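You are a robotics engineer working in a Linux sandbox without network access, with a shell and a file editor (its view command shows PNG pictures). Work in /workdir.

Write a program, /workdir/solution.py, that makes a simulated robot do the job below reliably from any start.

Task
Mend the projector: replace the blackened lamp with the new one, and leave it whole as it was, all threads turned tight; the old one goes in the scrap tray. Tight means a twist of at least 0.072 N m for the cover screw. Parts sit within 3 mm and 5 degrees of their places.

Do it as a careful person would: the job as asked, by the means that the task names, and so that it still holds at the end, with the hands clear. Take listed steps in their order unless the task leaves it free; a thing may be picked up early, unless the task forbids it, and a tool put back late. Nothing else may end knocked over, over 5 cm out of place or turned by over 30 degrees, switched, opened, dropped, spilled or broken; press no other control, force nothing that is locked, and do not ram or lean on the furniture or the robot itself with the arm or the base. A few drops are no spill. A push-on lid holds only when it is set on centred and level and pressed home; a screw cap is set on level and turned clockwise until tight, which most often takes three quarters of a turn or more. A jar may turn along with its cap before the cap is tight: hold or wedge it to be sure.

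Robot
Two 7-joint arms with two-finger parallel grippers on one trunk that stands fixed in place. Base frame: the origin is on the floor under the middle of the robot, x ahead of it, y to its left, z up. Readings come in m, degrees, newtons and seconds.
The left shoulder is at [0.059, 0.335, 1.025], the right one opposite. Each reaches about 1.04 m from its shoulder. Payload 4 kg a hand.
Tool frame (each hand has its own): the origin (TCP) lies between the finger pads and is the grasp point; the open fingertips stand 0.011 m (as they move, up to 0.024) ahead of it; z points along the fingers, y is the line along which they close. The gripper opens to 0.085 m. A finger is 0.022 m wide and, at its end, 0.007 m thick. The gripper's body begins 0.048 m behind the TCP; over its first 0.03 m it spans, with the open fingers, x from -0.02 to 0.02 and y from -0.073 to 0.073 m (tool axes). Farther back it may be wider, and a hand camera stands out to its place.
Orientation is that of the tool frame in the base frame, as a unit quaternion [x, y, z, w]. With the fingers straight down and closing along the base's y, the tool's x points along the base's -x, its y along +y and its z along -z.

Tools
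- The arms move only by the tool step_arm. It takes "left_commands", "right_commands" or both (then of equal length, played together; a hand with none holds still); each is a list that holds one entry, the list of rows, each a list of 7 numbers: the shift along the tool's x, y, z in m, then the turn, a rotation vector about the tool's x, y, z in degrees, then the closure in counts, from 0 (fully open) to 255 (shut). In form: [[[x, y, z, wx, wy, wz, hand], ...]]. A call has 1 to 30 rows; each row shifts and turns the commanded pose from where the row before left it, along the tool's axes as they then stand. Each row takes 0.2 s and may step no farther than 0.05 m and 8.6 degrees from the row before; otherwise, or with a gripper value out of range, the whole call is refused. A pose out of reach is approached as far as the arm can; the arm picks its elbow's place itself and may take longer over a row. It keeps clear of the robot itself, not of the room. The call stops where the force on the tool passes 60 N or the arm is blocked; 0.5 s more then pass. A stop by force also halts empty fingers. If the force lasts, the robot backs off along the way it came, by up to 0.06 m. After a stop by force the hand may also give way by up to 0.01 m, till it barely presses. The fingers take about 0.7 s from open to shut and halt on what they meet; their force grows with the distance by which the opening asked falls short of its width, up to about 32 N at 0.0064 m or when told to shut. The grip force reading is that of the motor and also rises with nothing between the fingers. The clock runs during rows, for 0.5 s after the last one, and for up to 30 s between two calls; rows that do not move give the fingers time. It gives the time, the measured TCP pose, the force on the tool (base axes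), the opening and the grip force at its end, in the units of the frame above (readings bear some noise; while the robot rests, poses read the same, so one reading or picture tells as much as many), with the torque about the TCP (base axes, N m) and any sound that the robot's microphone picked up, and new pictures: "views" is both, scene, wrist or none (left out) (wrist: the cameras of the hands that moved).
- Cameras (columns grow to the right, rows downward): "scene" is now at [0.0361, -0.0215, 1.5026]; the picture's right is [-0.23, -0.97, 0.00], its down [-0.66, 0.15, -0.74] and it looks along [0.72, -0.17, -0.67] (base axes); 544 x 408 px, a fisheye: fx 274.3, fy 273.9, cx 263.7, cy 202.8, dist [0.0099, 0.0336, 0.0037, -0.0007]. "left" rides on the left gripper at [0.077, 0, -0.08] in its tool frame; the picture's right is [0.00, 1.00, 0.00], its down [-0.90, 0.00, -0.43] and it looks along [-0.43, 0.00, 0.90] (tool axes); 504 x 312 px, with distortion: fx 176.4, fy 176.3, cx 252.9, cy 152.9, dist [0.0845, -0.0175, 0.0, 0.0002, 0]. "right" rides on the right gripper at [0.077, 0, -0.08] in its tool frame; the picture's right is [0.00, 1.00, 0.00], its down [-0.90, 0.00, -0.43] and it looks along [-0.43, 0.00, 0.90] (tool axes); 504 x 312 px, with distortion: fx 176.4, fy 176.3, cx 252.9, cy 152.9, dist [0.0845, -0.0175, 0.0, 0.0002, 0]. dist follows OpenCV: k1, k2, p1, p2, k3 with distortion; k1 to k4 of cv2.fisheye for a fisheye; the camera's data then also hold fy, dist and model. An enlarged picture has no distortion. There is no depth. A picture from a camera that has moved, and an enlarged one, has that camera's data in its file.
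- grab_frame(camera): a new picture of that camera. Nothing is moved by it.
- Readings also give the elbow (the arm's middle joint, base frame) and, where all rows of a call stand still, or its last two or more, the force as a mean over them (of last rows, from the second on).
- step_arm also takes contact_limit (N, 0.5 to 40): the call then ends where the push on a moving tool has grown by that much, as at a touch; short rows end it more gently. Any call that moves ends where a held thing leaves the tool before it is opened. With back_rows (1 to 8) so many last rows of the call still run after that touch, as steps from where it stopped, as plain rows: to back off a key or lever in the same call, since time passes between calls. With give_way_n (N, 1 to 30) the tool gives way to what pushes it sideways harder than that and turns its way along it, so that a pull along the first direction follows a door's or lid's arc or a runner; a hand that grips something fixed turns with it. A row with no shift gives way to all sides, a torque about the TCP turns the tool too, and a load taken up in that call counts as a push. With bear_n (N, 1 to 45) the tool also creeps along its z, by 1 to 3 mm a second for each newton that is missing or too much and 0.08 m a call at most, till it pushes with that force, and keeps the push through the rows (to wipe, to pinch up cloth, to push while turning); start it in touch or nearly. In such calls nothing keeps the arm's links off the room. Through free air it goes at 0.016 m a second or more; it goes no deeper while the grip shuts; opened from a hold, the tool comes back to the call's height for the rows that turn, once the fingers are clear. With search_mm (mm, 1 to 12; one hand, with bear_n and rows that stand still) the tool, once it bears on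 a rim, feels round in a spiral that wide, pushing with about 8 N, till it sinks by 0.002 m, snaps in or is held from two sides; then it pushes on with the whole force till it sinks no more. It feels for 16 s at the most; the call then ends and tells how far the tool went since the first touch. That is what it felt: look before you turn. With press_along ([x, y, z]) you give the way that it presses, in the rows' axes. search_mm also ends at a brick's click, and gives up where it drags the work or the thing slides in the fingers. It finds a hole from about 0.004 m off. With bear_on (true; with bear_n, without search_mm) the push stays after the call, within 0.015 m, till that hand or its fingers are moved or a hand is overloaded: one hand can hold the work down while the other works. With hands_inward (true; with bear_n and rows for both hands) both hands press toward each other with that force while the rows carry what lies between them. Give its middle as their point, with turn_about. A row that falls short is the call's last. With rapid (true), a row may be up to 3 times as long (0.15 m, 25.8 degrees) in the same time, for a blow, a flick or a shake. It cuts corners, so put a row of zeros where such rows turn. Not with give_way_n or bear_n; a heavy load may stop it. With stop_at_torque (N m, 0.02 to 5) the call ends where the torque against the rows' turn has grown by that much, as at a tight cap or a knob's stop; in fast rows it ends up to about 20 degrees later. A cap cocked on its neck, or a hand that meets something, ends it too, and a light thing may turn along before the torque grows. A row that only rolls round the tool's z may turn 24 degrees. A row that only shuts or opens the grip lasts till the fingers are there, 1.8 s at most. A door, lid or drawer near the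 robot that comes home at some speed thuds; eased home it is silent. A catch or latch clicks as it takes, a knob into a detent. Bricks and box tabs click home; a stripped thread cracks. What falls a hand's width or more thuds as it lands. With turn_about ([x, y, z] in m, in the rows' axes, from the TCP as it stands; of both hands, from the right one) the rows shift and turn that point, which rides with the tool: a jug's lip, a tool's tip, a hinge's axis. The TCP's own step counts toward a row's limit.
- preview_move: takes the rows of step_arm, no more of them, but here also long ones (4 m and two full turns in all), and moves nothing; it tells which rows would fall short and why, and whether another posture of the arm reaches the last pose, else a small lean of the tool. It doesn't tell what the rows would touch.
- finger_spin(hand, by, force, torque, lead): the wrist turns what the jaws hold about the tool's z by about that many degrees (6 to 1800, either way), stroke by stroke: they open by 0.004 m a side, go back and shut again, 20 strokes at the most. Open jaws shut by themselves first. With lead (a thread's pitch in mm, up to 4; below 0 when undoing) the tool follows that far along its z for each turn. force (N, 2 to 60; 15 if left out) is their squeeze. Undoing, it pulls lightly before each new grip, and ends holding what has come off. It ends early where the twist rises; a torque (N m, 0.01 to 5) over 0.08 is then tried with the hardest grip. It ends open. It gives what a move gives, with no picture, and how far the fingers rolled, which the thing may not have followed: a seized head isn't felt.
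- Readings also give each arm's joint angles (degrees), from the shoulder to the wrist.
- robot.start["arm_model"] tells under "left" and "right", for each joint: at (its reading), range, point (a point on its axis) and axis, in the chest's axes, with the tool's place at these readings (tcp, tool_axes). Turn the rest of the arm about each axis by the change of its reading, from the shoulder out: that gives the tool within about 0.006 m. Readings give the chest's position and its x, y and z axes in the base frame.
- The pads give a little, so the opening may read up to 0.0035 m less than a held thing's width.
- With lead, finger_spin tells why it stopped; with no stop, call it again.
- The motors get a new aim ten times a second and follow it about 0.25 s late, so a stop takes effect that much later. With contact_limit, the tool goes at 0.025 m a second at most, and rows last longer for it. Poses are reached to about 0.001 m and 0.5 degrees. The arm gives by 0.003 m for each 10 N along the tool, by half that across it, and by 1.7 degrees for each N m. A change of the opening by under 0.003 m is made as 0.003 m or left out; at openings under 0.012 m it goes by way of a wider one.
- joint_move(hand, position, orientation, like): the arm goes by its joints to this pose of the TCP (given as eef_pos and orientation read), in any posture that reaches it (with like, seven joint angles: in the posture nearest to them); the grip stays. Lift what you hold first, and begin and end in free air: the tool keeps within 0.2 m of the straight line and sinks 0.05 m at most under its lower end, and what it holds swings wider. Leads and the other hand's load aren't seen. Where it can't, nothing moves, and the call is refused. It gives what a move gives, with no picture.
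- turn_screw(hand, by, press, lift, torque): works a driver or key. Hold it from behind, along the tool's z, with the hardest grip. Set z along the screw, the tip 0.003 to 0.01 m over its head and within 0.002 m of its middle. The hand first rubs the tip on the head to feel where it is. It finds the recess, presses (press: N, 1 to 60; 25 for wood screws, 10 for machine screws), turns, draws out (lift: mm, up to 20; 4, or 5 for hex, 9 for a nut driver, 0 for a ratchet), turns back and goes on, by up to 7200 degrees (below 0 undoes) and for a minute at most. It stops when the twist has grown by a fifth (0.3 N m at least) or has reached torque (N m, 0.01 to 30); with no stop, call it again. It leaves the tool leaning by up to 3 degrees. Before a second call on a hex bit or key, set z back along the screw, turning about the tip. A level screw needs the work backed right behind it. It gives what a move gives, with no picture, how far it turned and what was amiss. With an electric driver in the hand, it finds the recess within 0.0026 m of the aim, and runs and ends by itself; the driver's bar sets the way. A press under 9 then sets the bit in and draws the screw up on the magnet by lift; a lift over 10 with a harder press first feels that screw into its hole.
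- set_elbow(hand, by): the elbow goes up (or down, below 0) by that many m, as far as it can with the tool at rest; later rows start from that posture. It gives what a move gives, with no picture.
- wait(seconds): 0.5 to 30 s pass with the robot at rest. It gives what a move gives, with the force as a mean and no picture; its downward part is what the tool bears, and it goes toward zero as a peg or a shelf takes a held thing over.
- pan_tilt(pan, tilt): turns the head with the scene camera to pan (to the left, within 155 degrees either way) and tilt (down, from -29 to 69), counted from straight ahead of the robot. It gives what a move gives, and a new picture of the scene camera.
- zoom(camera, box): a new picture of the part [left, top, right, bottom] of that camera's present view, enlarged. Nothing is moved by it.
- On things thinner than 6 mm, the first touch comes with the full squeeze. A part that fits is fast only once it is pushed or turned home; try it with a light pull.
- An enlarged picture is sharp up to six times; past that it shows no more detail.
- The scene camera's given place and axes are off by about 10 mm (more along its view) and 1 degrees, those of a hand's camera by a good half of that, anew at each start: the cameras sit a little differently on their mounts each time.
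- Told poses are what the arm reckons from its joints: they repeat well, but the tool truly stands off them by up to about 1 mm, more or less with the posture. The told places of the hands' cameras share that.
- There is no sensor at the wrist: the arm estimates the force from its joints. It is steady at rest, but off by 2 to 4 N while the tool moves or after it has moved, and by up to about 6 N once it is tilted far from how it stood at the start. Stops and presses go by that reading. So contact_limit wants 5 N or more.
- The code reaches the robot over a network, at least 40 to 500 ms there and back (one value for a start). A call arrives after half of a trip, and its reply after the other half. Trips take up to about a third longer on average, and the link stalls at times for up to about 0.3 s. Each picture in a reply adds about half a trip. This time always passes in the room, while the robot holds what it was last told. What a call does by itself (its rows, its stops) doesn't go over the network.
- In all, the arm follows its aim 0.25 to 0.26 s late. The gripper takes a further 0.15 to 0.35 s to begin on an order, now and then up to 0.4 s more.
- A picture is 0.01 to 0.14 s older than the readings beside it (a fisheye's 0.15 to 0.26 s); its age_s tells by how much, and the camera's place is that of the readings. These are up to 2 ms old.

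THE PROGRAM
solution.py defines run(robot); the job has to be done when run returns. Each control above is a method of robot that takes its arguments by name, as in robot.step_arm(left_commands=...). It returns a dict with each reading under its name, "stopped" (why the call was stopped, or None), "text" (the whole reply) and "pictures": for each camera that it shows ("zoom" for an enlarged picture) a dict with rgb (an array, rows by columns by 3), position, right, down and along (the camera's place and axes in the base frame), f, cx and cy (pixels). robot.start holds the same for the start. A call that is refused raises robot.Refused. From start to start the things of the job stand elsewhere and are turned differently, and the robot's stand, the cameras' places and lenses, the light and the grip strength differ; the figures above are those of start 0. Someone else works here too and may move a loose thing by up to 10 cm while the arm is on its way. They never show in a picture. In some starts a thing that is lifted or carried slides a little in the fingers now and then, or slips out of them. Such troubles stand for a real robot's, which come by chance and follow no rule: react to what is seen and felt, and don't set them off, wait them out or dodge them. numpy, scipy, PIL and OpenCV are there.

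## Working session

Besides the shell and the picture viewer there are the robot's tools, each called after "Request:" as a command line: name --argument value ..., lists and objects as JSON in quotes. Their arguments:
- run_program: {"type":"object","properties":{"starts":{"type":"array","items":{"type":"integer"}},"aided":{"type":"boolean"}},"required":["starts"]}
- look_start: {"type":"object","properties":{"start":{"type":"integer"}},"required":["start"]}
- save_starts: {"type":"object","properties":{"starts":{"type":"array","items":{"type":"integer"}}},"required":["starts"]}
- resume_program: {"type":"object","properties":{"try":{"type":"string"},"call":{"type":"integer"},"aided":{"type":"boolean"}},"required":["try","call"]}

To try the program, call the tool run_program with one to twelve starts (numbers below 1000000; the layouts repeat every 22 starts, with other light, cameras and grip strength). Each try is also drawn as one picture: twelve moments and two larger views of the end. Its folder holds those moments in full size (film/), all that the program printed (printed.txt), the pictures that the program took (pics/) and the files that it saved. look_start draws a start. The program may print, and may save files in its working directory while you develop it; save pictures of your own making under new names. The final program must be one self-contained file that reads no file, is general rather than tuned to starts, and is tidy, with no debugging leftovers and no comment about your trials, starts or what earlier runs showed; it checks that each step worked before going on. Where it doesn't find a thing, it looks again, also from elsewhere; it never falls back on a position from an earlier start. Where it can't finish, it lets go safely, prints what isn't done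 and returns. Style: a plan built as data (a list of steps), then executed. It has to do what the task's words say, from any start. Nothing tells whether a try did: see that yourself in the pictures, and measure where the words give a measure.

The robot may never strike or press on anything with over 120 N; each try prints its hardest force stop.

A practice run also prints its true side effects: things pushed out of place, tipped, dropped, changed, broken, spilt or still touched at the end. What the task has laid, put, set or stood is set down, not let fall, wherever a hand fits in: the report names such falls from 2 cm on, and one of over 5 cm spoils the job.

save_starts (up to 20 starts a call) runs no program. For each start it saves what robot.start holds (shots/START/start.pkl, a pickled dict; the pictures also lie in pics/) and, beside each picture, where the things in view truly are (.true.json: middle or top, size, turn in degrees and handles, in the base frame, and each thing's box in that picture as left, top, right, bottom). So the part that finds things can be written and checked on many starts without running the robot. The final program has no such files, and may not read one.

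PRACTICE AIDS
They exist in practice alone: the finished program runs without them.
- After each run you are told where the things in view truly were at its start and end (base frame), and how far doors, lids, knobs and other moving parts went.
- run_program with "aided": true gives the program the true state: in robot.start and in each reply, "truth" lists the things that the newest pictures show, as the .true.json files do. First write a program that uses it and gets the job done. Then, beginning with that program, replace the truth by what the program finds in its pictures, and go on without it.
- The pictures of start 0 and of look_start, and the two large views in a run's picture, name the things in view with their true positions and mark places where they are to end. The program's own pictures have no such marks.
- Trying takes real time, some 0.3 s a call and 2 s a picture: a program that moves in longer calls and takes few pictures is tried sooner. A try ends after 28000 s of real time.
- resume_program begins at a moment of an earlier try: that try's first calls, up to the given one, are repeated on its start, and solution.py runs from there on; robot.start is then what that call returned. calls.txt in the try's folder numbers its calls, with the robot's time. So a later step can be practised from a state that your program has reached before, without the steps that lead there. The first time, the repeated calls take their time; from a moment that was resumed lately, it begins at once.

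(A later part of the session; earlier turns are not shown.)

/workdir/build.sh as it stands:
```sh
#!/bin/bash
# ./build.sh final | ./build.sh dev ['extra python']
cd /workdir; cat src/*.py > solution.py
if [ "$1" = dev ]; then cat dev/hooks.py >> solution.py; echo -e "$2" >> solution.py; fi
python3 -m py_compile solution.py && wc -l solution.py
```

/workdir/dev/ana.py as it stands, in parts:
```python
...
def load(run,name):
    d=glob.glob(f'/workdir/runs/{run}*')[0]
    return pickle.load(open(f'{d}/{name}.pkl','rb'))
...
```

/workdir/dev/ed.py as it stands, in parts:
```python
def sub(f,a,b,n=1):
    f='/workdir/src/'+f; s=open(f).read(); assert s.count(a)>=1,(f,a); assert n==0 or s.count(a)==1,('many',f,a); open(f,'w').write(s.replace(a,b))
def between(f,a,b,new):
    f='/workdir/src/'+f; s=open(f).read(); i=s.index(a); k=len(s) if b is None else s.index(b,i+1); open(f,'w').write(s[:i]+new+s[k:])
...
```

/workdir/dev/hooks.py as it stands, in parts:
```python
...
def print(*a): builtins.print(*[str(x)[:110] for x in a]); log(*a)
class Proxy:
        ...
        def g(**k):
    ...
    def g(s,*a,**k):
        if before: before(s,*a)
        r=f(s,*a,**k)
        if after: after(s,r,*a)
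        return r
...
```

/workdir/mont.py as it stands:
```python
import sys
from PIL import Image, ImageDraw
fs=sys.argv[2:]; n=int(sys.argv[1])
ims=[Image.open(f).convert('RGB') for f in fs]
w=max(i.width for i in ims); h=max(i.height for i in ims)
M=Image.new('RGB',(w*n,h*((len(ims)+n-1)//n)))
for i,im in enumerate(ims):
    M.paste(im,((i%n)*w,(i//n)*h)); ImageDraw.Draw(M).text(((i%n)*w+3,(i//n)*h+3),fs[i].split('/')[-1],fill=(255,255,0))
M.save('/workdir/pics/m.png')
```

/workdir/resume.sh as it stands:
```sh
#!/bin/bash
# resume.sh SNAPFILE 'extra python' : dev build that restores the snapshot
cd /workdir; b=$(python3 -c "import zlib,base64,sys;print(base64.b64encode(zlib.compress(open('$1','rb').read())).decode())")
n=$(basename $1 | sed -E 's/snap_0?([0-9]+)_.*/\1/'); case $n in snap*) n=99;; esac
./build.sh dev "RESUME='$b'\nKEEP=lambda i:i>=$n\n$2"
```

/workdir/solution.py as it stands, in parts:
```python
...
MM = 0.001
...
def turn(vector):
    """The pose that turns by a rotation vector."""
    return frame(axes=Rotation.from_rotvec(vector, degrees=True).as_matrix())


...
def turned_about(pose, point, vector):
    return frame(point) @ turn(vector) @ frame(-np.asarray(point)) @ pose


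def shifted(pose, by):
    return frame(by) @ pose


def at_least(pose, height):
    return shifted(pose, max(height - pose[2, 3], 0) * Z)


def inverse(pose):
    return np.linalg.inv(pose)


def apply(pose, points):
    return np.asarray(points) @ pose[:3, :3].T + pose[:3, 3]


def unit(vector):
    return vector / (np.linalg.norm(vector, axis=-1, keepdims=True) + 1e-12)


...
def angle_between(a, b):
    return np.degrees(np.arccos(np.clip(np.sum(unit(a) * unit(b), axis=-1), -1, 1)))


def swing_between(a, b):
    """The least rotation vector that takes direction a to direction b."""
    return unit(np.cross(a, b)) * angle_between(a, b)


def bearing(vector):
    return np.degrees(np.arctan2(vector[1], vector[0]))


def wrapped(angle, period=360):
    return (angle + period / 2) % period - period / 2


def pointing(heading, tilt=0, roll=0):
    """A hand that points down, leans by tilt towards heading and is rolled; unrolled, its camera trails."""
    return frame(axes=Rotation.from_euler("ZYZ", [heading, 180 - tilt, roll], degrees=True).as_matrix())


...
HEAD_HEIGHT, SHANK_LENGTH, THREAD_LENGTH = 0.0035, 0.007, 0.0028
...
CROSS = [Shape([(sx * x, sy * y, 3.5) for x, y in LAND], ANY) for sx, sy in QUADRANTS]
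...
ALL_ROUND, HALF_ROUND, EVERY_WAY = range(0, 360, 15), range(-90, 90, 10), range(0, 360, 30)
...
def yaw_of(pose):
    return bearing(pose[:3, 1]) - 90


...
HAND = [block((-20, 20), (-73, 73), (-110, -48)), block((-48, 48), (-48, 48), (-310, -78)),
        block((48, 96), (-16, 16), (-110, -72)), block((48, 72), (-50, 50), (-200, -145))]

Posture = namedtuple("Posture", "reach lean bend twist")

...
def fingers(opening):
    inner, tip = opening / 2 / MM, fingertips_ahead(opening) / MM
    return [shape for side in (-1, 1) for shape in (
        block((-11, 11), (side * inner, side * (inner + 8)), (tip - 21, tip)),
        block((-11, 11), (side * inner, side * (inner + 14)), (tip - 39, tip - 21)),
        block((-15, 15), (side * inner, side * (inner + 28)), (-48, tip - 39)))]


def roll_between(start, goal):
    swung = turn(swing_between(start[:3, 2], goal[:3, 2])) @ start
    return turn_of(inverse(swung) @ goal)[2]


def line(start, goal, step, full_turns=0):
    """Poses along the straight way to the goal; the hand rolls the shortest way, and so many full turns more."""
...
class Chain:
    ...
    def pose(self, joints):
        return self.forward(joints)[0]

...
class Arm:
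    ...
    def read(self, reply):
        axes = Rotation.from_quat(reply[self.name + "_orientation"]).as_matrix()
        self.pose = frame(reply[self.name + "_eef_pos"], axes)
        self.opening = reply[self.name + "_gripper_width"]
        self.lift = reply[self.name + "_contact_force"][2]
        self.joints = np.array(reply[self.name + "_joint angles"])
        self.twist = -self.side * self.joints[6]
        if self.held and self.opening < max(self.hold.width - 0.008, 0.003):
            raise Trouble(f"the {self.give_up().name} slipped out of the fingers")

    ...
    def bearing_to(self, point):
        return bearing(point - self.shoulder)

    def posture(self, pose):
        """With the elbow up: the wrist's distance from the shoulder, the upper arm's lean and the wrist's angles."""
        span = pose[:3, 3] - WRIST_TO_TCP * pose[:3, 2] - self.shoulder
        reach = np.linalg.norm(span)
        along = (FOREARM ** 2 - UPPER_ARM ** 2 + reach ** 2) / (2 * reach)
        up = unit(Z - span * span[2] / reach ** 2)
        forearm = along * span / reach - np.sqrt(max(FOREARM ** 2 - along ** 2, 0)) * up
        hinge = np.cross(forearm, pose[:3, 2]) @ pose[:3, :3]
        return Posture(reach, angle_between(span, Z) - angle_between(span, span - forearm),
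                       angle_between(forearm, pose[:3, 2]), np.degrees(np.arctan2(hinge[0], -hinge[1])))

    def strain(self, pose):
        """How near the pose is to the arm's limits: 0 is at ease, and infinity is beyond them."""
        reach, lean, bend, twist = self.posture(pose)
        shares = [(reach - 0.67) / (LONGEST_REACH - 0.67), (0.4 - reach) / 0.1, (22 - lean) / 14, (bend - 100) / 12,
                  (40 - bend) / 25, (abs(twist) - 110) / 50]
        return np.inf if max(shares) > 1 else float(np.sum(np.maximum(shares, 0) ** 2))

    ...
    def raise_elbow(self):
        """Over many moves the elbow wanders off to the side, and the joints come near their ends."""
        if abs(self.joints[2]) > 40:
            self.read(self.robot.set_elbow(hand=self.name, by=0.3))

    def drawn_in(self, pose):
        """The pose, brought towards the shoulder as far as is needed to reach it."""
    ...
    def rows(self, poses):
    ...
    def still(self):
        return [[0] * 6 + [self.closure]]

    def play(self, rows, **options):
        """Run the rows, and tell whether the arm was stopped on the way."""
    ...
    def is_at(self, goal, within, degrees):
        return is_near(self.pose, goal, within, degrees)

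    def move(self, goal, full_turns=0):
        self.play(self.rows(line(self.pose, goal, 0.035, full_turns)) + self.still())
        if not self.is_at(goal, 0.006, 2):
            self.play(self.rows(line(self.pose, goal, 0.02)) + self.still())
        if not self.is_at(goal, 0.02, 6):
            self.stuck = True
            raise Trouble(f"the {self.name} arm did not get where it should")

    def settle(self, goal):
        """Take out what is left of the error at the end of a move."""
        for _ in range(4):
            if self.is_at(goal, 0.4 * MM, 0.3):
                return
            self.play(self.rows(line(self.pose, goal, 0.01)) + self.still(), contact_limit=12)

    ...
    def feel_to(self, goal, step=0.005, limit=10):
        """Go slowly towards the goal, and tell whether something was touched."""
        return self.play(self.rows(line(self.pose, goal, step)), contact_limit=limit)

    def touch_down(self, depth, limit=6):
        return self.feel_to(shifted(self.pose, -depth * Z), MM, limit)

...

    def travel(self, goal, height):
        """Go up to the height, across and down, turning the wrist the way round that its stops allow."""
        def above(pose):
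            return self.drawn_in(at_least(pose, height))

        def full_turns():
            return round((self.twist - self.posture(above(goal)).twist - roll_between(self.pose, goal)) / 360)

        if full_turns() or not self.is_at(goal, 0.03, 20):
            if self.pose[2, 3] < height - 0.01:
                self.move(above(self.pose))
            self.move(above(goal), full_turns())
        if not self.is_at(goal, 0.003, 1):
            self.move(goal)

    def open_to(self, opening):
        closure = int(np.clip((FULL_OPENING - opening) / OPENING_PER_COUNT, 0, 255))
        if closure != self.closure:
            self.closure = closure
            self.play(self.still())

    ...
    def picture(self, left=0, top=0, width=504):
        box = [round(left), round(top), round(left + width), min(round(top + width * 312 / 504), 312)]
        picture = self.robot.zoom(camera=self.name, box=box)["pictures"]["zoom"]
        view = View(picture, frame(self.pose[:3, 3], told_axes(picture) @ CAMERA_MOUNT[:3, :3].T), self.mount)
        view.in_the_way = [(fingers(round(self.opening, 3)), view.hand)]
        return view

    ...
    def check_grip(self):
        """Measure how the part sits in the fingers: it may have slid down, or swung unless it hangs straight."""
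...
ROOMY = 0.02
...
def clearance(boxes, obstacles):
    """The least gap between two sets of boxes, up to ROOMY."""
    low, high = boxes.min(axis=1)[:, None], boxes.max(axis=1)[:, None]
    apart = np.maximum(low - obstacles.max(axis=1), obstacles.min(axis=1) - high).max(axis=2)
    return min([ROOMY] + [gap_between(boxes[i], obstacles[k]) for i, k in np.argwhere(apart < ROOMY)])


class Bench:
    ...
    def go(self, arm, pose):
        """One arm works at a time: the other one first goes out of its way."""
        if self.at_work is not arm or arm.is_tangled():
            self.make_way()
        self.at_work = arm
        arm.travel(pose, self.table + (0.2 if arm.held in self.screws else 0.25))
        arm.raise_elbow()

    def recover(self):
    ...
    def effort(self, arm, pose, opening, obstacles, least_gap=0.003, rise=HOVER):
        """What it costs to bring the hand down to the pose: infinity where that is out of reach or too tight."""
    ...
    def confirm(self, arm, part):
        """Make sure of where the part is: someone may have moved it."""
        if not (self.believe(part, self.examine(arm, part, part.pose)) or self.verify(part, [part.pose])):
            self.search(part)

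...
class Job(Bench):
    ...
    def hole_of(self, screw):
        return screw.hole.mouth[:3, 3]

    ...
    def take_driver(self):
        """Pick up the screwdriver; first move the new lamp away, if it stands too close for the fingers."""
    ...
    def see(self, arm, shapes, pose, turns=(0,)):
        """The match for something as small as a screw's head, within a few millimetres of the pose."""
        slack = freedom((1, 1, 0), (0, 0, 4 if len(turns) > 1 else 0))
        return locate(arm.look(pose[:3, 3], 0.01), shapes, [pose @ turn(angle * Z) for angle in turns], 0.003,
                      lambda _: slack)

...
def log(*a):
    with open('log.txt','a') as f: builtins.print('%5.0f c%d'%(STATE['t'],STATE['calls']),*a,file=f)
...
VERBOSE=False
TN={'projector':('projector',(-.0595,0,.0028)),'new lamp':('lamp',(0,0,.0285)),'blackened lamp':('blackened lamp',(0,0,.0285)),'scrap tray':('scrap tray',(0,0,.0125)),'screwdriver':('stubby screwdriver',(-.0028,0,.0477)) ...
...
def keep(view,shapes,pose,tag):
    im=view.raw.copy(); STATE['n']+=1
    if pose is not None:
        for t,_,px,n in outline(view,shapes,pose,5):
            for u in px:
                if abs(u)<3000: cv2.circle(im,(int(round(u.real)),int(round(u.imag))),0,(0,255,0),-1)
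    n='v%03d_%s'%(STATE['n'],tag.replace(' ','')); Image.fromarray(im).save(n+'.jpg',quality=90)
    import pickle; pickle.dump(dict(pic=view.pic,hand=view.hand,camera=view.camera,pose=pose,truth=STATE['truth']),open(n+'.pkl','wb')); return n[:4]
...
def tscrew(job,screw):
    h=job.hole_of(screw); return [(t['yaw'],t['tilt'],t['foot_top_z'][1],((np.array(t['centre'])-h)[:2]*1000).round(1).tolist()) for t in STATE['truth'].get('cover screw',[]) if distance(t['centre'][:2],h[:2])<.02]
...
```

Request:
resume_program --try "063_start0" --call 71 --aided true

```text
start 0: the program ran to its end; ended at 172 s after 46 calls; force stops 0; side effects: pj driver is still touched; picture: runs/065_start0/film.png
truly, at the start (base frame, m): projector middle [0.638, 0.055, 0.81], turned -82.0 degrees; lamp middle [0.787, -0.163, 0.776], turned 168.0 degrees; lamp cover middle [0.646, -0.004, 0.843], turned -82.0 degrees; cover screw middle [0.666, -0.038, 0.882], turned -82.0 degrees; cover screw middle [0.626, 0.03, 0.882], turned -82.0 degrees; scrap tray top [0.707, 0.282, 0.744], turned -72.0 degrees; scrap tray middle [0.707, 0.282, 0.752], turned -72.0 degrees; stubby screwdriver middle [0.673, -0.19, 0.764], turned -84.0 degrees; projector board middle [0.675, -0.25, 0.75], turned -84.0 degrees
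truly, at the end (base frame, m): projector middle [0.638, 0.055, 0.81], turned -82.0 degrees; lamp middle [0.788, -0.163, 0.776], turned 168.0 degrees; lamp cover middle [0.646, -0.004, 0.843], turned -82.0 degrees; scrap tray top [0.707, 0.282, 0.744], turned -72.0 degrees; stubby screwdriver middle [0.61, -0.235, 0.826], turned -95.0 degrees; projector board middle [0.675, -0.251, 0.75], turned -84.0 degrees; scrap tray middle [0.707, 0.282, 0.752], turned -72.0 degrees; projector leaflet middle [0.964, -0.013, 0.873], turned -83.0 degrees
The projector is mended.
```

```bash
cd /workdir; sed -E 's/  +/ /g' runs/065_start0/log.txt | cut -c1-230 | tail -n +7; python3 mont.py 4 runs/065_start0/v*head.jpg; python3 -c "
from PIL import Image; im=Image.open('pics/m.png'); im.resize((im.width*6//10,im.height*6//10)).save('pics/m.png')"
```

```text
 143 c89 right [ 0.6075 -0.249 0.8217] tilt 73 posture [ 0.6 71.012 88.771 -33.361]
 146 c90 right 13 {} [0.6079, -0.2497, 0.8424] F [-0.9, 0.8, -3.6] T 0.17 w 0.0356 g 32.0 j [-34, 72, -25, 71, -43, 77, -44] 
 146 c92 up v003 [0.608, -0.237, 0.811] 88 [0.763, 0.86] [0.675, -0.25, 0.75]
 152 c93 right 30 {'contact_limit': 6} [0.6075, -0.2489, 0.8266] F [-0.6, 2.1, -2.3] T 0.36 w 0.0356 g 32.0 j [-33, 74, -25, 71, -43, 77, -43] stopped in row 20 (right hand): the force on the tool changed by as mu 
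 153 c94 right 4 {'bear_n': 16.4} [0.6077, -0.2499, 0.8263] F [-3.9, -0.1, 15.9] T 0.44 w 0.0356 g 31.7 j [-33, 74, -25, 70, -43, 78, -43] 
 153 c96 pressed v004 [0.609, -0.237, 0.796] 89 [0.747, 0.844] [0.675, -0.25, 0.75]
 153 c96 tip [ 0.6077 -0.2295 0.7485]
 156 c97 right 5 {'bear_n': 16.4} [0.6072, -0.2448, 0.8296] F [-3.8, 4.6, 16.8] T 0.13 w 0.0356 g 32.2 j [-29, 64, -20, 76, -40, 70, -48] 
 156 c99 piv v005 [0.608, -0.235, 0.796] 86 [0.747, 0.845] [0.675, -0.25, 0.75]
 158 c100 right 5 {'bear_n': 16.4} [0.6075, -0.2443, 0.8315] F [-3.3, 3.7, 17.9] T 0.0 w 0.0351 g 31.8 j [-22, 56, -15, 79, -36, 63, -55] 
 158 c102 piv v006 [0.608, -0.236, 0.796] 86 [0.747, 0.845] [0.675, -0.25, 0.75]
 160 c103 right 5 {'bear_n': 16.4} [0.6085, -0.2438, 0.8329] F [-4.6, 3.2, 16.3] T 0.1 w 0.0344 g 31.7 j [-11, 49, -7, 81, -29, 58, -65] 
 160 c105 piv v007 [0.609, -0.236, 0.796] 87 [0.747, 0.845] [0.675, -0.25, 0.75]
 163 c106 right 5 {'bear_n': 16.4} [0.6098, -0.2388, 0.8345] F [-4.0, 5.7, 13.9] T -0.01 w 0.034 g 31.8 j [2, 45, 1, 81, -20, 55, -77] 
 163 c108 piv v008 [0.609, -0.235, 0.796] 85 [0.747, 0.845] [0.675, -0.25, 0.75]
 165 c109 right 5 {'bear_n': 16.4} [0.61, -0.2362, 0.8353] F [0.3, 4.0, 16.2] T 0.11 w 0.0336 g 30.8 j [15, 45, 11, 80, -10, 56, -90] 
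 165 c111 piv v009 [0.61, -0.235, 0.796] 84 [0.747, 0.845] [0.675, -0.251, 0.75]
 167 c112 right 2 {} [0.6079, -0.2396, 0.8544] F [-0.2, 2.7, -0.1] T -0.17 w 0.0336 g 31.7 j [16, 44, 12, 78, -9, 59, -91] 
 168 c113 right 2 {} [0.6097, -0.2366, 0.8658] F [-0.3, 2.0, -0.5] T -0.13 w 0.0336 g 32.1 j [15, 43, 11, 78, -10, 60, -90] 
 168 c114 grip screwdriver v010 sc 0.82 moved [-4.4 -2.1 0.4] turn [-0.1 0.4 1.1] w 0.0336 new err [-0.6 3.2 -0.9] yaw 89.7/-95.0 tilt 4.2/84
 168 c115 grip screwdriver v011 sc 0.83 moved [-0.2 0. 0.1] turn [-0.1 -0. 0.9] w 0.0336 new err [-0.6 3.3 -0. ] yaw 88.9/-95.0 tilt 4.2/84
 168 c117 end v012 [0.61, -0.235, 0.826] 84 [0.777, 0.876] [0.675, -0.251, 0.75]
 168 c117 grip [-0.0101 0.0002 0.0873] [ 0.0606 -0.0022 -0.9982]
 168 c117 END real 75
```

View /workdir/pics/m.png

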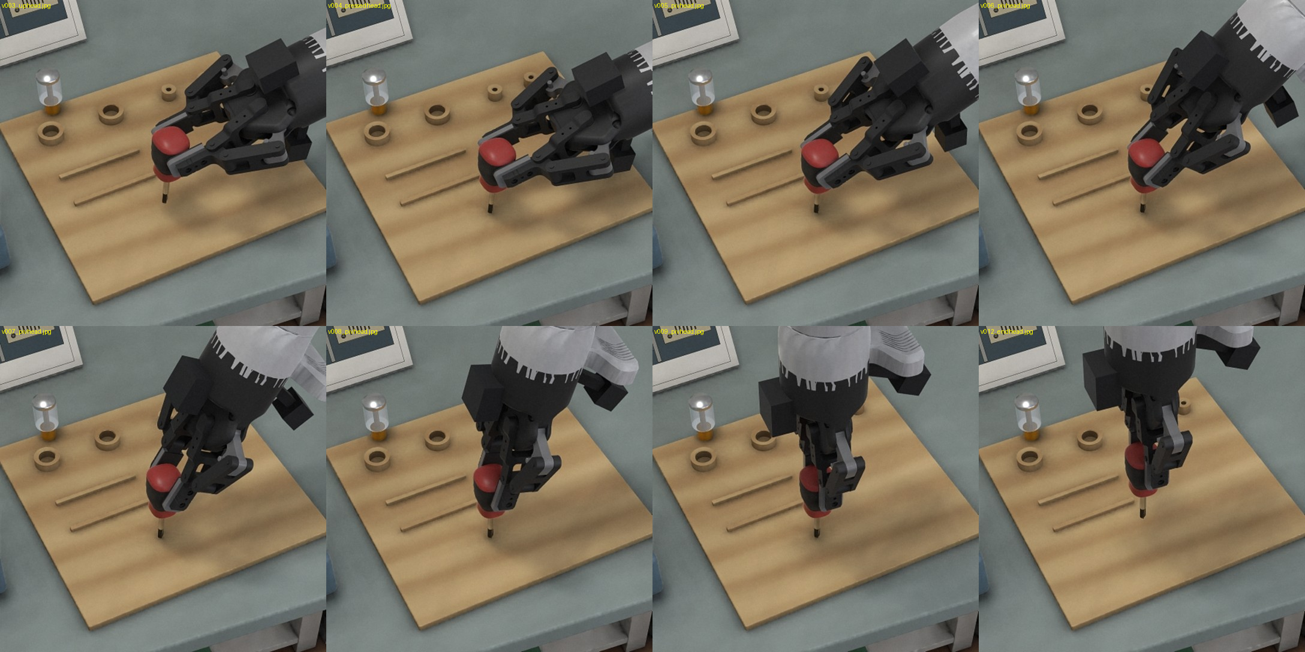

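```bash
cd /workdir; cat dev/tour.py | head -40; python3 - <<'E'
import pickle,numpy as np
L=pickle.load(open('dev/lay.pkl','rb'))
for k in sorted(L):
    d=L[k]; g=lambda n:(d[n][0] if isinstance(d[n],list) else d[n])
    c=g('lamp cover'); y=np.radians(c['yaw']); R=np.array([[np.cos(y),-np.sin(y)],[np.sin(y),np.cos(y)]])
    s=[np.array(c['centre'][:2])+R@p for p in(np.array([.0365,.015]),-np.array([.0365,.015]))]
    dr=np.array(g('stubby screwdriver')['centre'][:2])
    print(k,*['%s %.3f %.3f drv %.2f |'%(n,*[np.linalg.norm(p-sh) for p in s],np.linalg.norm(dr-sh)) for n,sh in(('L',np.array([.059,.335])),('R',np.array([.059,-.335])))])
E
```

```text
exec(open('/workdir/dev/off.py').read())
exec(compile(open('/workdir/src/40_bench.py').read(),'b','exec')); exec(compile(open('/workdir/src/50_job.py').read(),'j','exec'))
class Fake:
    start=pickle.load(open('/workdir/shots/0/start.pkl','rb'))
def load_tour(f):
    T=pickle.load(open(f,'rb'))
    for t in T:
        vs=[]
        for d in t['views']:
            v=View(d['pic'],d['hand'],inverse(d['hand'])@d['camera']); v.raw=d['pic']['rgb']; v.in_the_way=[(fingers(0.085),v.hand)]; vs.append(v)
        t['views']=vs
    truth={}
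    for t in T: truth.update(t['truth'])
    return T,truth
def true_proj(truth):
    c=truth['lamp cover'][0]; return frame([*c['centre'][:2],.8072])@turn(c['yaw']*Z)
def load_snap(f):
    import io
    job=Job(Fake); PARTS=['projector','leaflet','tray','driver','new_lamp','old_lamp','shield','cover','pegs']
    class U(pickle.Unpickler):
        def persistent_load(s,n): return Fake if n=='robot' else job.arms[int(n[3])] if n.startswith('arm') else globals()[n] if n.startswith('BY_') else eval('job.'+n,dict(job=job))
    d=U(open(f,'rb')).load(); vars(job).update(d['job']); job.head.mount=d['head']
    for s,v in zip(job.screws,d['screws']): vars(s).update({k:x for k,x in v.items() if k!='hole'})
    for a,v in zip(job.arms,d['arms']): vars(a).update(v)
    for n,v in d['parts'].items(): vars(getattr(job,n)).update(v)
    return job
0 L 0.712 0.644 drv 0.81 | R 0.676 0.674 drv 0.63 |
1 L 0.534 0.479 drv 0.70 | R 0.879 0.886 drv 0.96 |
2 L 0.638 0.570 drv 0.74 | R 0.697 0.699 drv 0.64 |
3 L 0.686 0.650 drv 0.86 | R 0.632 0.677 drv 0.68 |
4 L 0.715 0.649 drv 0.85 | R 0.668 0.671 drv 0.68 |
5 L 0.711 0.656 drv 0.83 | R 0.648 0.669 drv 0.66 |
6 L 0.674 0.649 drv 0.76 | R 0.717 0.766 drv 0.66 |
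7 L 0.715 0.639 drv 0.82 | R 0.675 0.656 drv 0.64 |
8 L 0.659 0.586 drv 0.79 | R 0.629 0.627 drv 0.61 |
9 L 0.606 0.564 drv 0.75 | R 0.646 0.689 drv 0.66 |
10 L 0.544 0.474 drv 0.70 | R 0.890 0.873 drv 0.96 |
11 L 0.707 0.657 drv 0.78 | R 0.698 0.723 drv 0.65 |
12 L 0.669 0.617 drv 0.83 | R 0.608 0.639 drv 0.63 |
13 L 0.735 0.669 drv 0.73 | R 0.780 0.776 drv 0.64 |
14 L 0.716 0.651 drv 0.86 | R 0.654 0.660 drv 0.68 |
15 L 0.630 0.567 drv 0.79 | R 0.605 0.625 drv 0.63 |
16 L 0.587 0.512 drv 0.71 | R 0.943 0.907 drv 0.97 |
17 L 0.708 0.668 drv 0.82 | R 0.649 0.686 drv 0.63 |
18 L 0.629 0.562 drv 0.76 | R 0.684 0.690 drv 0.65 |
19 L 0.655 0.609 drv 0.81 | R 0.585 0.624 drv 0.63 |
20 L 0.826 0.752 drv 0.89 | R 0.693 0.672 drv 0.61 |
21 L 0.712 0.667 drv 0.74 | R 0.749 0.775 drv 0.65 |
```

```bash
cd /workdir; cat > /tmp/e1.py <<'E'
import sys; sys.path.insert(0,'/workdir/dev')
from ed import *
sub(A,'"reach lean bend twist")','"reach lean swerve bend twist")')
sub(A,'''        hinge = np.cross(forearm, pose[:3, 2]) @ pose[:3, :3]
        return Posture(reach, angle_between(span, Z) - angle_between(span, span - forearm),
                       angle_between(forearm, pose[:3, 2]), np.degrees(np.arctan2(hinge[0], -hinge[1])))
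''','''        hinge = np.cross(forearm, pose[:3, 2])
        return Posture(reach, angle_between(span, Z) - angle_between(span, span - forearm),
                       angle_between(hinge, np.cross(Z, span)), angle_between(forearm, pose[:3, 2]),
                       np.degrees(np.arctan2(hinge @ pose[:3, 0], -hinge @ pose[:3, 1])))
''')
sub(A,'''        reach, lean, bend, twist = self.posture(pose)
''','''        reach, lean, swerve, bend, twist = self.posture(pose)
''')
sub(A,'''                  (40 - bend) / 25, (abs(twist) - 110) / 50]''','''                  (40 - bend) / 25, (swerve - 75) / 35, (abs(twist) - 110) / 50]''')
sub(A,'''        self.opening = reply[self.name + "_gripper_width"]
''','''        self.opening, self.squeeze = reply[self.name + "_gripper_width"], reply[self.name + "_grip_force"]
''')
between(A,'    def travel(self, goal, height):','    def open_to(self','''    def way_across(self, goal, height):
        """Where a passage at that height to the goal begins and ends, and the wrist's full turns on the way."""
        start, end = (self.drawn_in(at_least(pose, height)) for pose in (self.pose, goal))
        return start, end, round((self.twist - self.posture(end).twist - roll_between(self.pose, goal)) / 360)

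    def travel(self, goal, height):
        """Go up to the height, across and down, turning the wrist the way round that its stops allow."""
        start, end, full_turns = self.way_across(goal, height)
        if full_turns or not self.is_at(goal, 0.03, 20):
            if self.pose[2, 3] < height - 0.01:
                self.move(start)
            self.move(end, self.way_across(goal, height)[2])
        if not self.is_at(goal, 0.003, 1):
            self.move(goal)

''')
sub(B,'''        arm.travel(pose, self.table + (0.2 if arm.held in self.screws else 0.25))
        arm.raise_elbow()
''','''        arm.travel(pose, self.carrying_height(arm, pose) if arm.held else self.table + 0.25)
        arm.raise_elbow()

    def carrying_height(self, arm, goal):
        """What is carried may slip, so it is lifted no higher than it takes to pass well over the other things."""
        boxes = np.array([shape.box for shape in HAND + fingers(arm.hold.width)] + arm.held.boxes(arm.grip))
        obstacles = self.obstacles() + 0.01 * Z
        for height in self.table + np.arange(0.14, 0.29, 0.02):
            start, end, full_turns = arm.way_across(goal, height)
            if all(clearance(apply(pose, boxes), obstacles) >= ROOMY for pose in line(start, end, 0.03, full_turns)):
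                break
        return height
''')
E
python3 /tmp/e1.py; cat dev/ed.py; cat > dev/p2.py <<'E'

SWIVEL_SPOTS = MM * np.array([(x, -135, -12) for x in (-175, -125, -75, -25)])
def angle_in(grip):
    return np.degrees(np.arctan2(-grip[0, 2], -grip[2, 2]))
def swivelled(grip, by):
    return turned_about(grip, apply(grip, 0.077 * Z), by * Y)
def standing(grip, point, heading):
    hand = pointing(heading, 0, 180)
    hand = turn(swing_between(hand[:3, :3] @ grip[:3, 2], Z)) @ hand
    return shifted(hand, point - apply(hand, grip[:3, 3]))
def swivel_driver(self, arm, angle):
    def course(spot, heading, veer, count):
        return [standing(swivelled(arm.grip, share * by), spot, heading + share * veer) for share in np.linspace(0, 1, count)]
    arm.check_grip()
    by, obstacles = angle - angle_in(arm.grip), self.obstacles()
    def cost(way):
        return sum(self.effort(arm, hand, arm.hold.width, obstacles, rise=0.02) for hand in course(*way, 3)) + abs(way[2]) / 40
    t=time.time()
    way = min(product(apply(self.pegs.pose, SWIVEL_SPOTS), ALL_ROUND, (0, 40, -40, 80, -80)), key=cost)
    log('  swivel',way,'cost %.1f'%cost(way),'by %.0f'%by,'%.1fs'%(time.time()-t))
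    hands = course(*way, 26)
    self.go(arm, shifted(hands[0], 0.02 * Z))
    force = arm.lift + FF * arm.squeeze
    arm.touch_down(0.04)
    def pr(): return {"bear_n": float(force), "press_along": (-Z @ arm.pose[:3, :3]).tolist()}
    arm.play(arm.still() * 4, **pr())
    for first in range(0, 25, 5):
        sunk = (arm.pose - hands[first])[2, 3] * Z
        arm.play(arm.rows(shifted(hand, sunk) for hand in hands[first + 1:first + 6]), **pr())
    arm.grip = inverse(arm.pose) @ hands[-1] @ swivelled(arm.grip, by)
    arm.move(shifted(arm.pose, 0.03 * Z))
    arm.check_grip()
    log('  after swivel angle %.1f'%angle_in(arm.grip),'tip',arm.grip[:3,3],'handle',apply(arm.grip,.077*Z),'w',arm.opening, STATE['truth']['stubby screwdriver'][0])
TN['screwdriver']=('stubby screwdriver',(0,0,.0477))
def EXPERIMENT(job):
    global VERBOSE
    arm=job.take_driver()
    swivel_driver(job,arm,0)
    for screw,by in [(job.screws[0],-90),(job.screws[1],-90),(job.screws[0],400),(job.screws[1],400)]:
        h=job.hole_of(screw); head=arm.bearing_to(h)
        def on(p,lift): 
            return turned_about(standing(arm.grip,p+lift*Z,head),p,TILT*unit(np.cross(Z,arm.shoulder-p)))
        look=arm.drawn_in(shifted(on(h,.02),-.015*unit((h-arm.shoulder)*[1,1,0])))
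        job.go(arm,look); job.confirm(arm,job.projector); arm.check_grip()
        m=job.see(arm,CROSS,screw.hole.mouth,range(0,90,6)); v,sh,_=STATE['loc']
        log('  slots',keep(v,sh,m.pose,'slots'),'score %.2f'%m.score,'bearing %.1f'%(yaw_of(m.pose)%90),((m.pose[:2,3]-job.hole_of(screw)[:2])*1000).round(1),tscrew(job,screw))
        p=m.pose[:3,3]+HEAD_HEIGHT*Z
        arm.move(on(p,.008)); arm.settle(on(p,.004)); log(hand(arm,arm.pose))
        r=arm.robot.turn_screw(hand=arm.name,by=by,press=10,lift=4,torque=.2 if by>0 else 2); arm.read(r)
        log(' | '.join(l for l in r['text'].split('\n') if not l.startswith(('left','right_','chest','head'))))
        arm.move(look); arm.check_grip(); log(tscrew(job,screw))
E
./resume.sh runs/063_start0/snap_04_c*.pkl 'KEEP=lambda i:False;TILT=1;FF=.6' && cat dev/p2.py >> solution.py
```

```text
def sub(f,a,b,n=1):
    f='/workdir/src/'+f; s=open(f).read(); assert s.count(a)>=1,(f,a); assert n==0 or s.count(a)==1,('many',f,a); open(f,'w').write(s.replace(a,b))
def between(f,a,b,new):
    f='/workdir/src/'+f; s=open(f).read(); i=s.index(a); k=len(s) if b is None else s.index(b,i+1); open(f,'w').write(s[:i]+new+s[k:])
H,P,V,A,B,J,L='00_head.py 10_parts.py 20_vision.py 30_arm.py 40_bench.py 50_job.py 60_plan.py'.split()
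2248 solution.py
```

Request:
resume_program --try "063_start0" --call 71 --aided true

```text
start 0: the program ran to its end; ended at 438 s after 81 calls; force stops 0; side effects: pj driver is still touched; picture: runs/066_start0/film.png
truly, at the start (base frame, m): projector middle [0.638, 0.055, 0.81], turned -82.0 degrees; lamp middle [0.787, -0.163, 0.776], turned 168.0 degrees; lamp cover middle [0.646, -0.004, 0.843], turned -82.0 degrees; cover screw middle [0.666, -0.038, 0.882], turned -82.0 degrees; cover screw middle [0.626, 0.03, 0.882], turned -82.0 degrees; scrap tray top [0.707, 0.282, 0.744], turned -72.0 degrees; scrap tray middle [0.707, 0.282, 0.752], turned -72.0 degrees; stubby screwdriver middle [0.673, -0.19, 0.764], turned -84.0 degrees; projector board middle [0.675, -0.25, 0.75], turned -84.0 degrees
truly, at the end (base frame, m): projector middle [0.638, 0.055, 0.81], turned -82.0 degrees; lamp middle [0.789, -0.164, 0.776], turned 168.0 degrees; lamp cover middle [0.646, -0.004, 0.843], turned -82.0 degrees; cover screw middle [0.666, -0.037, 0.882], turned -82.0 degrees; cover screw middle [0.626, 0.03, 0.883], turned 76.0 degrees; scrap tray top [0.707, 0.282, 0.744], turned -72.0 degrees; stubby screwdriver middle [0.616, 0.024, 0.952], turned 29.0 degrees; scrap tray middle [0.707, 0.282, 0.752], turned -72.0 degrees; projector board middle [0.676, -0.251, 0.75], turned -84.0 degrees; projector leaflet middle [0.964, -0.013, 0.873], turned -83.0 degrees
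The projector is mended.
```

```bash
cd /workdir; sed -E 's/  +/ /g' runs/066_start0/log.txt | cut -c1-420 | tail -n +5
```

```text
 139 c87 taken screwdriver w 0.0356 g 31.8 j [27.3, 56.7, 12.3, 51.4, 4.7, 76.3, -105.6]
 139 c88 grip screwdriver v002 sc 0.87 moved [-0. -0.4 -0.9] turn [-0. 0.4 0.3] w 0.0356 new err [-0.4 1.5 -3.7] yaw 95.5/-84.0 tilt 84.0/0
 139 c88 swivel (array([ 0.6141, -0.1533, 0.7436]), 285, 0) cost 1.4 by -69 0.6s
 151 c92 right 30 {'contact_limit': 6} [0.6171, -0.1661, 0.8276] F [0.1, 1.7, -0.5] T 0.36 w 0.0356 g 31.5 j [-20, 76, -24, 57, -38, 84, -51] stopped in row 19 (right hand): the force on the tool changed by as mu 
 153 c93 right 4 {'bear_n': 16.72} [0.6179, -0.167, 0.8275] F [-3.5, -1.1, 16.3] T 0.38 w 0.0356 g 32.0 j [-20, 76, -24, 56, -38, 85, -52] 
 155 c94 right 5 {'bear_n': 16.72} [0.6156, -0.1613, 0.8301] F [-5.0, 5.8, 15.0] T 0.22 w 0.0356 g 31.4 j [-16, 67, -20, 64, -35, 76, -54] 
 156 c95 right 5 {'bear_n': 16.72} [0.6171, -0.1654, 0.8317] F [-4.2, 4.2, 16.3] T 0.14 w 0.0349 g 31.3 j [-10, 59, -14, 68, -29, 69, -60] 
 158 c96 right 5 {'bear_n': 16.72} [0.6168, -0.1624, 0.8332] F [-2.8, 3.9, 16.0] T 0.03 w 0.0344 g 32.0 j [-1, 53, -7, 71, -23, 64, -67] 
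 160 c97 right 5 {'bear_n': 16.72} [0.6153, -0.1567, 0.8342] F [-6.2, 3.0, 16.7] T 0.02 w 0.034 g 31.7 j [9, 49, 0, 74, -16, 59, -76] 
 162 c98 right 5 {'bear_n': 16.72} [0.6155, -0.1568, 0.8349] F [-1.5, 5.0, 13.2] T 0.02 w 0.0336 g 31.4 j [22, 47, 8, 75, -7, 58, -87] 
 164 c101 grip screwdriver v003 sc 0.89 moved [-4.4 -0.7 -4.3] turn [ 0.1 -2. 0.3] w 0.0336 new err [-1.3 5.6 -0.2] yaw 104.8/-76.0 tilt 1.9/82
 164 c101 after swivel angle -2.3 tip [-0.0086 0.0012 0.0869] handle [-0.0054 0.0001 0.01 ] w 0.0336 {'name': 'stubby screwdriver', 'centre': [0.615, -0.156, 0.826], 'size': [0.095, 0.036, 0.033], 'yaw': -76.0, 'tilt': 82, 'foot_top_z': [0.776, 0.876], 'handles': [[0.614, -0.152, 0.852]]}
 172 c105 examine right projector v004 score 0.98 [ 0.6451 -0.0037 0.8065] d 0.28 err [-1. 0.3 -0.7] yaw -82.1/-82.0 tilt 0.0/0
 172 c106 grip screwdriver v005 sc 0.73 moved [ 0.4 -0.5 -0.3] turn [0.2 0.1 2.1] w 0.0336 new err [-5.4 -1.2 -0.6] yaw -156.2/26.0 tilt 0.8/79
 172 c107 slots v006 score 0.17 bearing 70.4 [0.2 1.1] [(-82.0, 0, 0.887, [1.0, -0.2])]
 177 c109 right [ 0.668 -0.0351 0.977 ] tilt 3 posture [ 0.712 55.94 0.339 91.5 0.183]
 240 c110 t: 239.6 | turned: 0.0 | stopped: the bit has found no recess
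 241 c112 grip screwdriver v007 sc 0.74 moved [ 0.3 -0.2 0.1] turn [0.1 0.4 0.6] w 0.0336 new err [-4.7 -1.3 -0.8] yaw -156.9/25.0 tilt 1.4/79
 241 c112 [(-82.0, 0, 0.887, [1.0, 0.8])]
 246 c116 examine right projector v008 score 0.96 [ 0.6451 -0.0034 0.8064] d 0.28 err [-1. 0.5 -0.8] yaw -82.2/-82.0 tilt 0.0/0
 246 c117 grip screwdriver v009 sc 0.78 moved [-0.1 -0.3 0. ] turn [ 0.2 -0. 0.4] w 0.0336 new err [-4.9 -1.2 -0.5] yaw -150.7/31.0 tilt 1.2/79
 246 c118 slots v010 score 0.20 bearing 8.6 [ 0.1 -0.2] [(-82.0, 0, 0.887, [0.8, -0.7])]
 254 c123 right [0.6283 0.0324 0.9774] tilt 3 posture [ 0.712 56.12 0.136 92.141 -0.01 ]
 298 c124 t: 298.2 | turned: -89.0
 303 c126 grip screwdriver v011 sc 0.76 moved [-0.3 0.1 -0.1] turn [-0.1 -0.2 0.4] w 0.0336 new err [-5.4 -1.4 -0.5] yaw -150.9/29.0 tilt 0.5/79
 303 c126 [(82.0, 0, 0.888, [0.8, -0.7])]
 308 c130 examine right projector v012 score 0.97 [ 0.6451 -0.0033 0.8065] d 0.28 err [-1.1 0.6 -0.7] yaw -82.1/-82.0 tilt 0.0/0
 308 c131 grip screwdriver v013 sc 0.75 moved [ 0.1 -0.1 -0.1] turn [ 0.1 0. -0.1] w 0.0336 new err [-5.4 -1.2 -1.2] yaw -157.8/23.0 tilt 1.4/79
 308 c132 slots v014 score 0.29 bearing 10.9 [0.7 0.7] [(-82.0, 0, 0.887, [1.0, 0.4])]
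 314 c135 right [ 0.6691 -0.0353 0.9773] tilt 3 posture [ 0.714 56.667 0.047 92.686 -0.017]
 365 c136 t: 365.3 | turned: 393.0 | stopped: it turns freely and follows no thread
 370 c138 grip screwdriver v015 sc 0.73 moved [-0.1 -0.1 -0. ] turn [ 0.1 -0. 0.2] w 0.0336 new err [-4.9 -0.9 -0.9] yaw -158.2/24.0 tilt 1.0/79
 370 c138 [(-82.0, 0, 0.887, [1.0, 0.4])]
 375 c142 examine right projector v016 score 0.95 [ 0.6451 -0.0036 0.8062] d 0.28 err [-1.1 0.3 -1. ] yaw -82.1/-82.0 tilt 0.0/0
 375 c143 grip screwdriver v017 sc 0.77 moved [ 0.3 -0. -0. ] turn [0. 0.2 0.4] w 0.0336 new err [-4.8 -1.9 -1.5] yaw -151.8/28.0 tilt 1.3/79
 375 c144 slots v018 score 0.26 bearing 3.5 [-0.7 -0.2] [(82.0, 0, 0.888, [0.8, -0.5])]
 383 c149 right [0.628 0.031 0.9767] tilt 3 posture [ 0.711 55.779 0.249 91.602 -0.019]
 433 c150 t: 433.1 | turned: 387.0
 438 c152 grip screwdriver v019 sc 0.77 moved [-0.6 0.1 -0.3] turn [-0. -0.5 0.2] w 0.0336 new err [-4.9 -2.2 -0.7] yaw -151.5/29.0 tilt 0.6/79
 438 c152 [(76.0, 0, 0.888, [0.8, -0.5])]
 438 c152 END real 409
```

```bash
cd /workdir; r=runs/066_start0; python3 mont.py 3 $r/v002*.jpg $r/v003*.jpg $r/v005*.jpg $r/v004*.jpg $r/v006*.jpg $r/v010*.jpg
```

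```text
(no output)
```

View /workdir/pics/m.png

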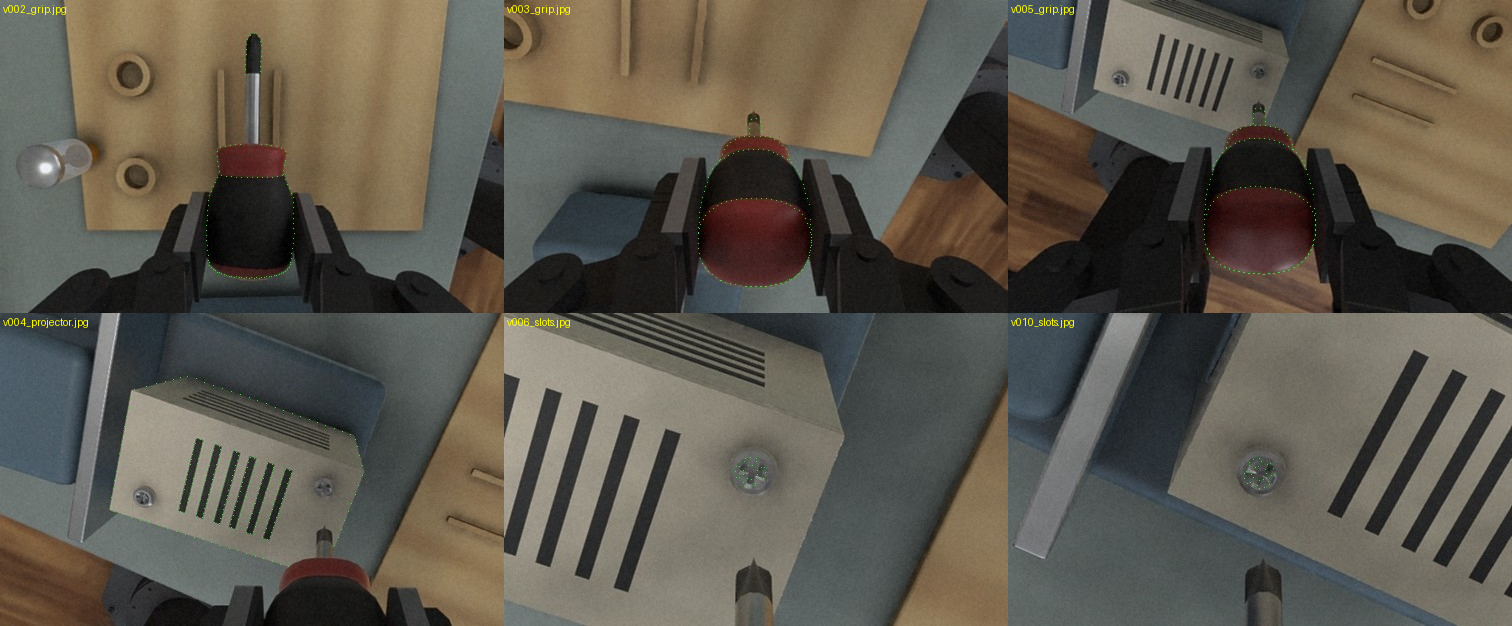

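```bash
cd /workdir; python3 - <<'E'
s=open('dev/p2.py').read(); i=s.index('def EXPERIMENT')
open('dev/p2lib.py','w').write(s[:i])
open('dev/p3.py','w').write(s[:i]+'''
def EXPERIMENT(job):
    arm=job.take_driver()
    swivel_driver(job,arm,-10)
    for k,way,off in TRY:
        screw=job.screws[k]
        h=job.hole_of(screw); head=arm.bearing_to(h)
        look=standing(arm.grip,h+.02*Z,head); look=shifted(look,(h-apply(look,arm.mount[:3,3]))*[1,1,0])
        job.go(arm,look); job.confirm(arm,job.projector); arm.check_grip()
        m=job.see(arm,CROSS,screw.hole.mouth,range(0,90,6)); v,sh,_=STATE['loc']
        log('  slots',keep(v,sh,m.pose,'slots'),'score %.2f'%m.score,'bearing %.1f'%(yaw_of(m.pose)%90),((m.pose[:2,3]-job.hole_of(screw)[:2])*1000).round(1),tscrew(job,screw))
        y0=tscrew(job,screw)[0][0]
        p=m.pose[:3,3]+HEAD_HEIGHT*Z+MM*apply(turn(head*Z),[*off,0])
        start=head-way*60
        arm.move(standing(arm.grip,p+.008*Z,start)); arm.settle(standing(arm.grip,p+.003*Z,start))
        pressing=arm.pressing(PRESS); arm.touch_down(.01,5)
        def st():
            r=STATE['last']; tip=(apply(arm.pose,arm.grip[:3,3])-p)*1000
            return '%.0f: %.1f,%.1f z%.1f T%.2f F%.0f,%.0f,%.0f'%(wrapped(bearing(arm.pose[:3,0])-yaw_of(m.pose),90),*tip,r[arm.name+'_ft_torque'][2],*r[arm.name+'_contact_force'])
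        out=[st()]; arm.play(arm.still()*2,**pressing); out.append(st())
        for q in range(8):
            sunk=(apply(arm.pose,arm.grip[:3,3])-p)[2]*Z
            arm.play(arm.rows(standing(arm.grip,p+sunk,start+way*2.5*(6*q+i)) for i in range(1,7)),**pressing); out.append(st())
        arm.feel_to(shifted(arm.pose,.012*Z),.002,30)
        arm.move(shifted(look,.005*Z)); arm.picture()
        log('RES',k,way,off,'turned %.0f'%wrapped(tscrew(job,screw)[0][0]-y0),' | '.join(out))
''')
E
./resume.sh runs/063_start0/snap_04_c*.pkl 'KEEP=lambda i:False;PRESS=8;FF=.6\nTRY=[(0,1,(0,0)),(1,1,(0,0)),(0,1,(1,0)),(1,1,(-1,0)),(0,-1,(0,1)),(1,-1,(0,-1)),(0,1,(2,0)),(1,1,(-2,0)),(0,-1,(0,2)),(1,-1,(0,-2)),(0,-1,(0,0)),(1,-1,(0,0))]' && cat dev/p3.py >> solution.py
```

```text
2249 solution.py
```

Request:
resume_program --try "063_start0" --call 71 --aided true

```text
start 0: the program ran to its end; ended at 599 s after 298 calls; force stops 0; side effects: pj driver is still touched; picture: runs/067_start0/film.png
truly, at the start (base frame, m): projector middle [0.638, 0.055, 0.81], turned -82.0 degrees; lamp middle [0.787, -0.163, 0.776], turned 168.0 degrees; lamp cover middle [0.646, -0.004, 0.843], turned -82.0 degrees; cover screw middle [0.666, -0.038, 0.882], turned -82.0 degrees; cover screw middle [0.626, 0.03, 0.882], turned -82.0 degrees; scrap tray top [0.707, 0.282, 0.744], turned -72.0 degrees; scrap tray middle [0.707, 0.282, 0.752], turned -72.0 degrees; stubby screwdriver middle [0.673, -0.19, 0.764], turned -84.0 degrees; projector board middle [0.675, -0.25, 0.75], turned -84.0 degrees
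truly, at the end (base frame, m): projector middle [0.638, 0.055, 0.81], turned -82.0 degrees; lamp middle [0.789, -0.164, 0.776], turned 168.0 degrees; lamp cover middle [0.646, -0.004, 0.843], turned -82.0 degrees; cover screw middle [0.665, -0.038, 0.882], turned -119.0 degrees; cover screw middle [0.626, 0.03, 0.882], turned -113.0 degrees; scrap tray top [0.707, 0.282, 0.744], turned -72.0 degrees; stubby screwdriver middle [0.584, 0.003, 0.956], turned 39.0 degrees; projector board middle [0.676, -0.251, 0.75], turned -84.0 degrees; scrap tray middle [0.707, 0.282, 0.752], turned -72.0 degrees; projector leaflet middle [0.964, -0.013, 0.873], turned -83.0 degrees
The projector is mended.
```

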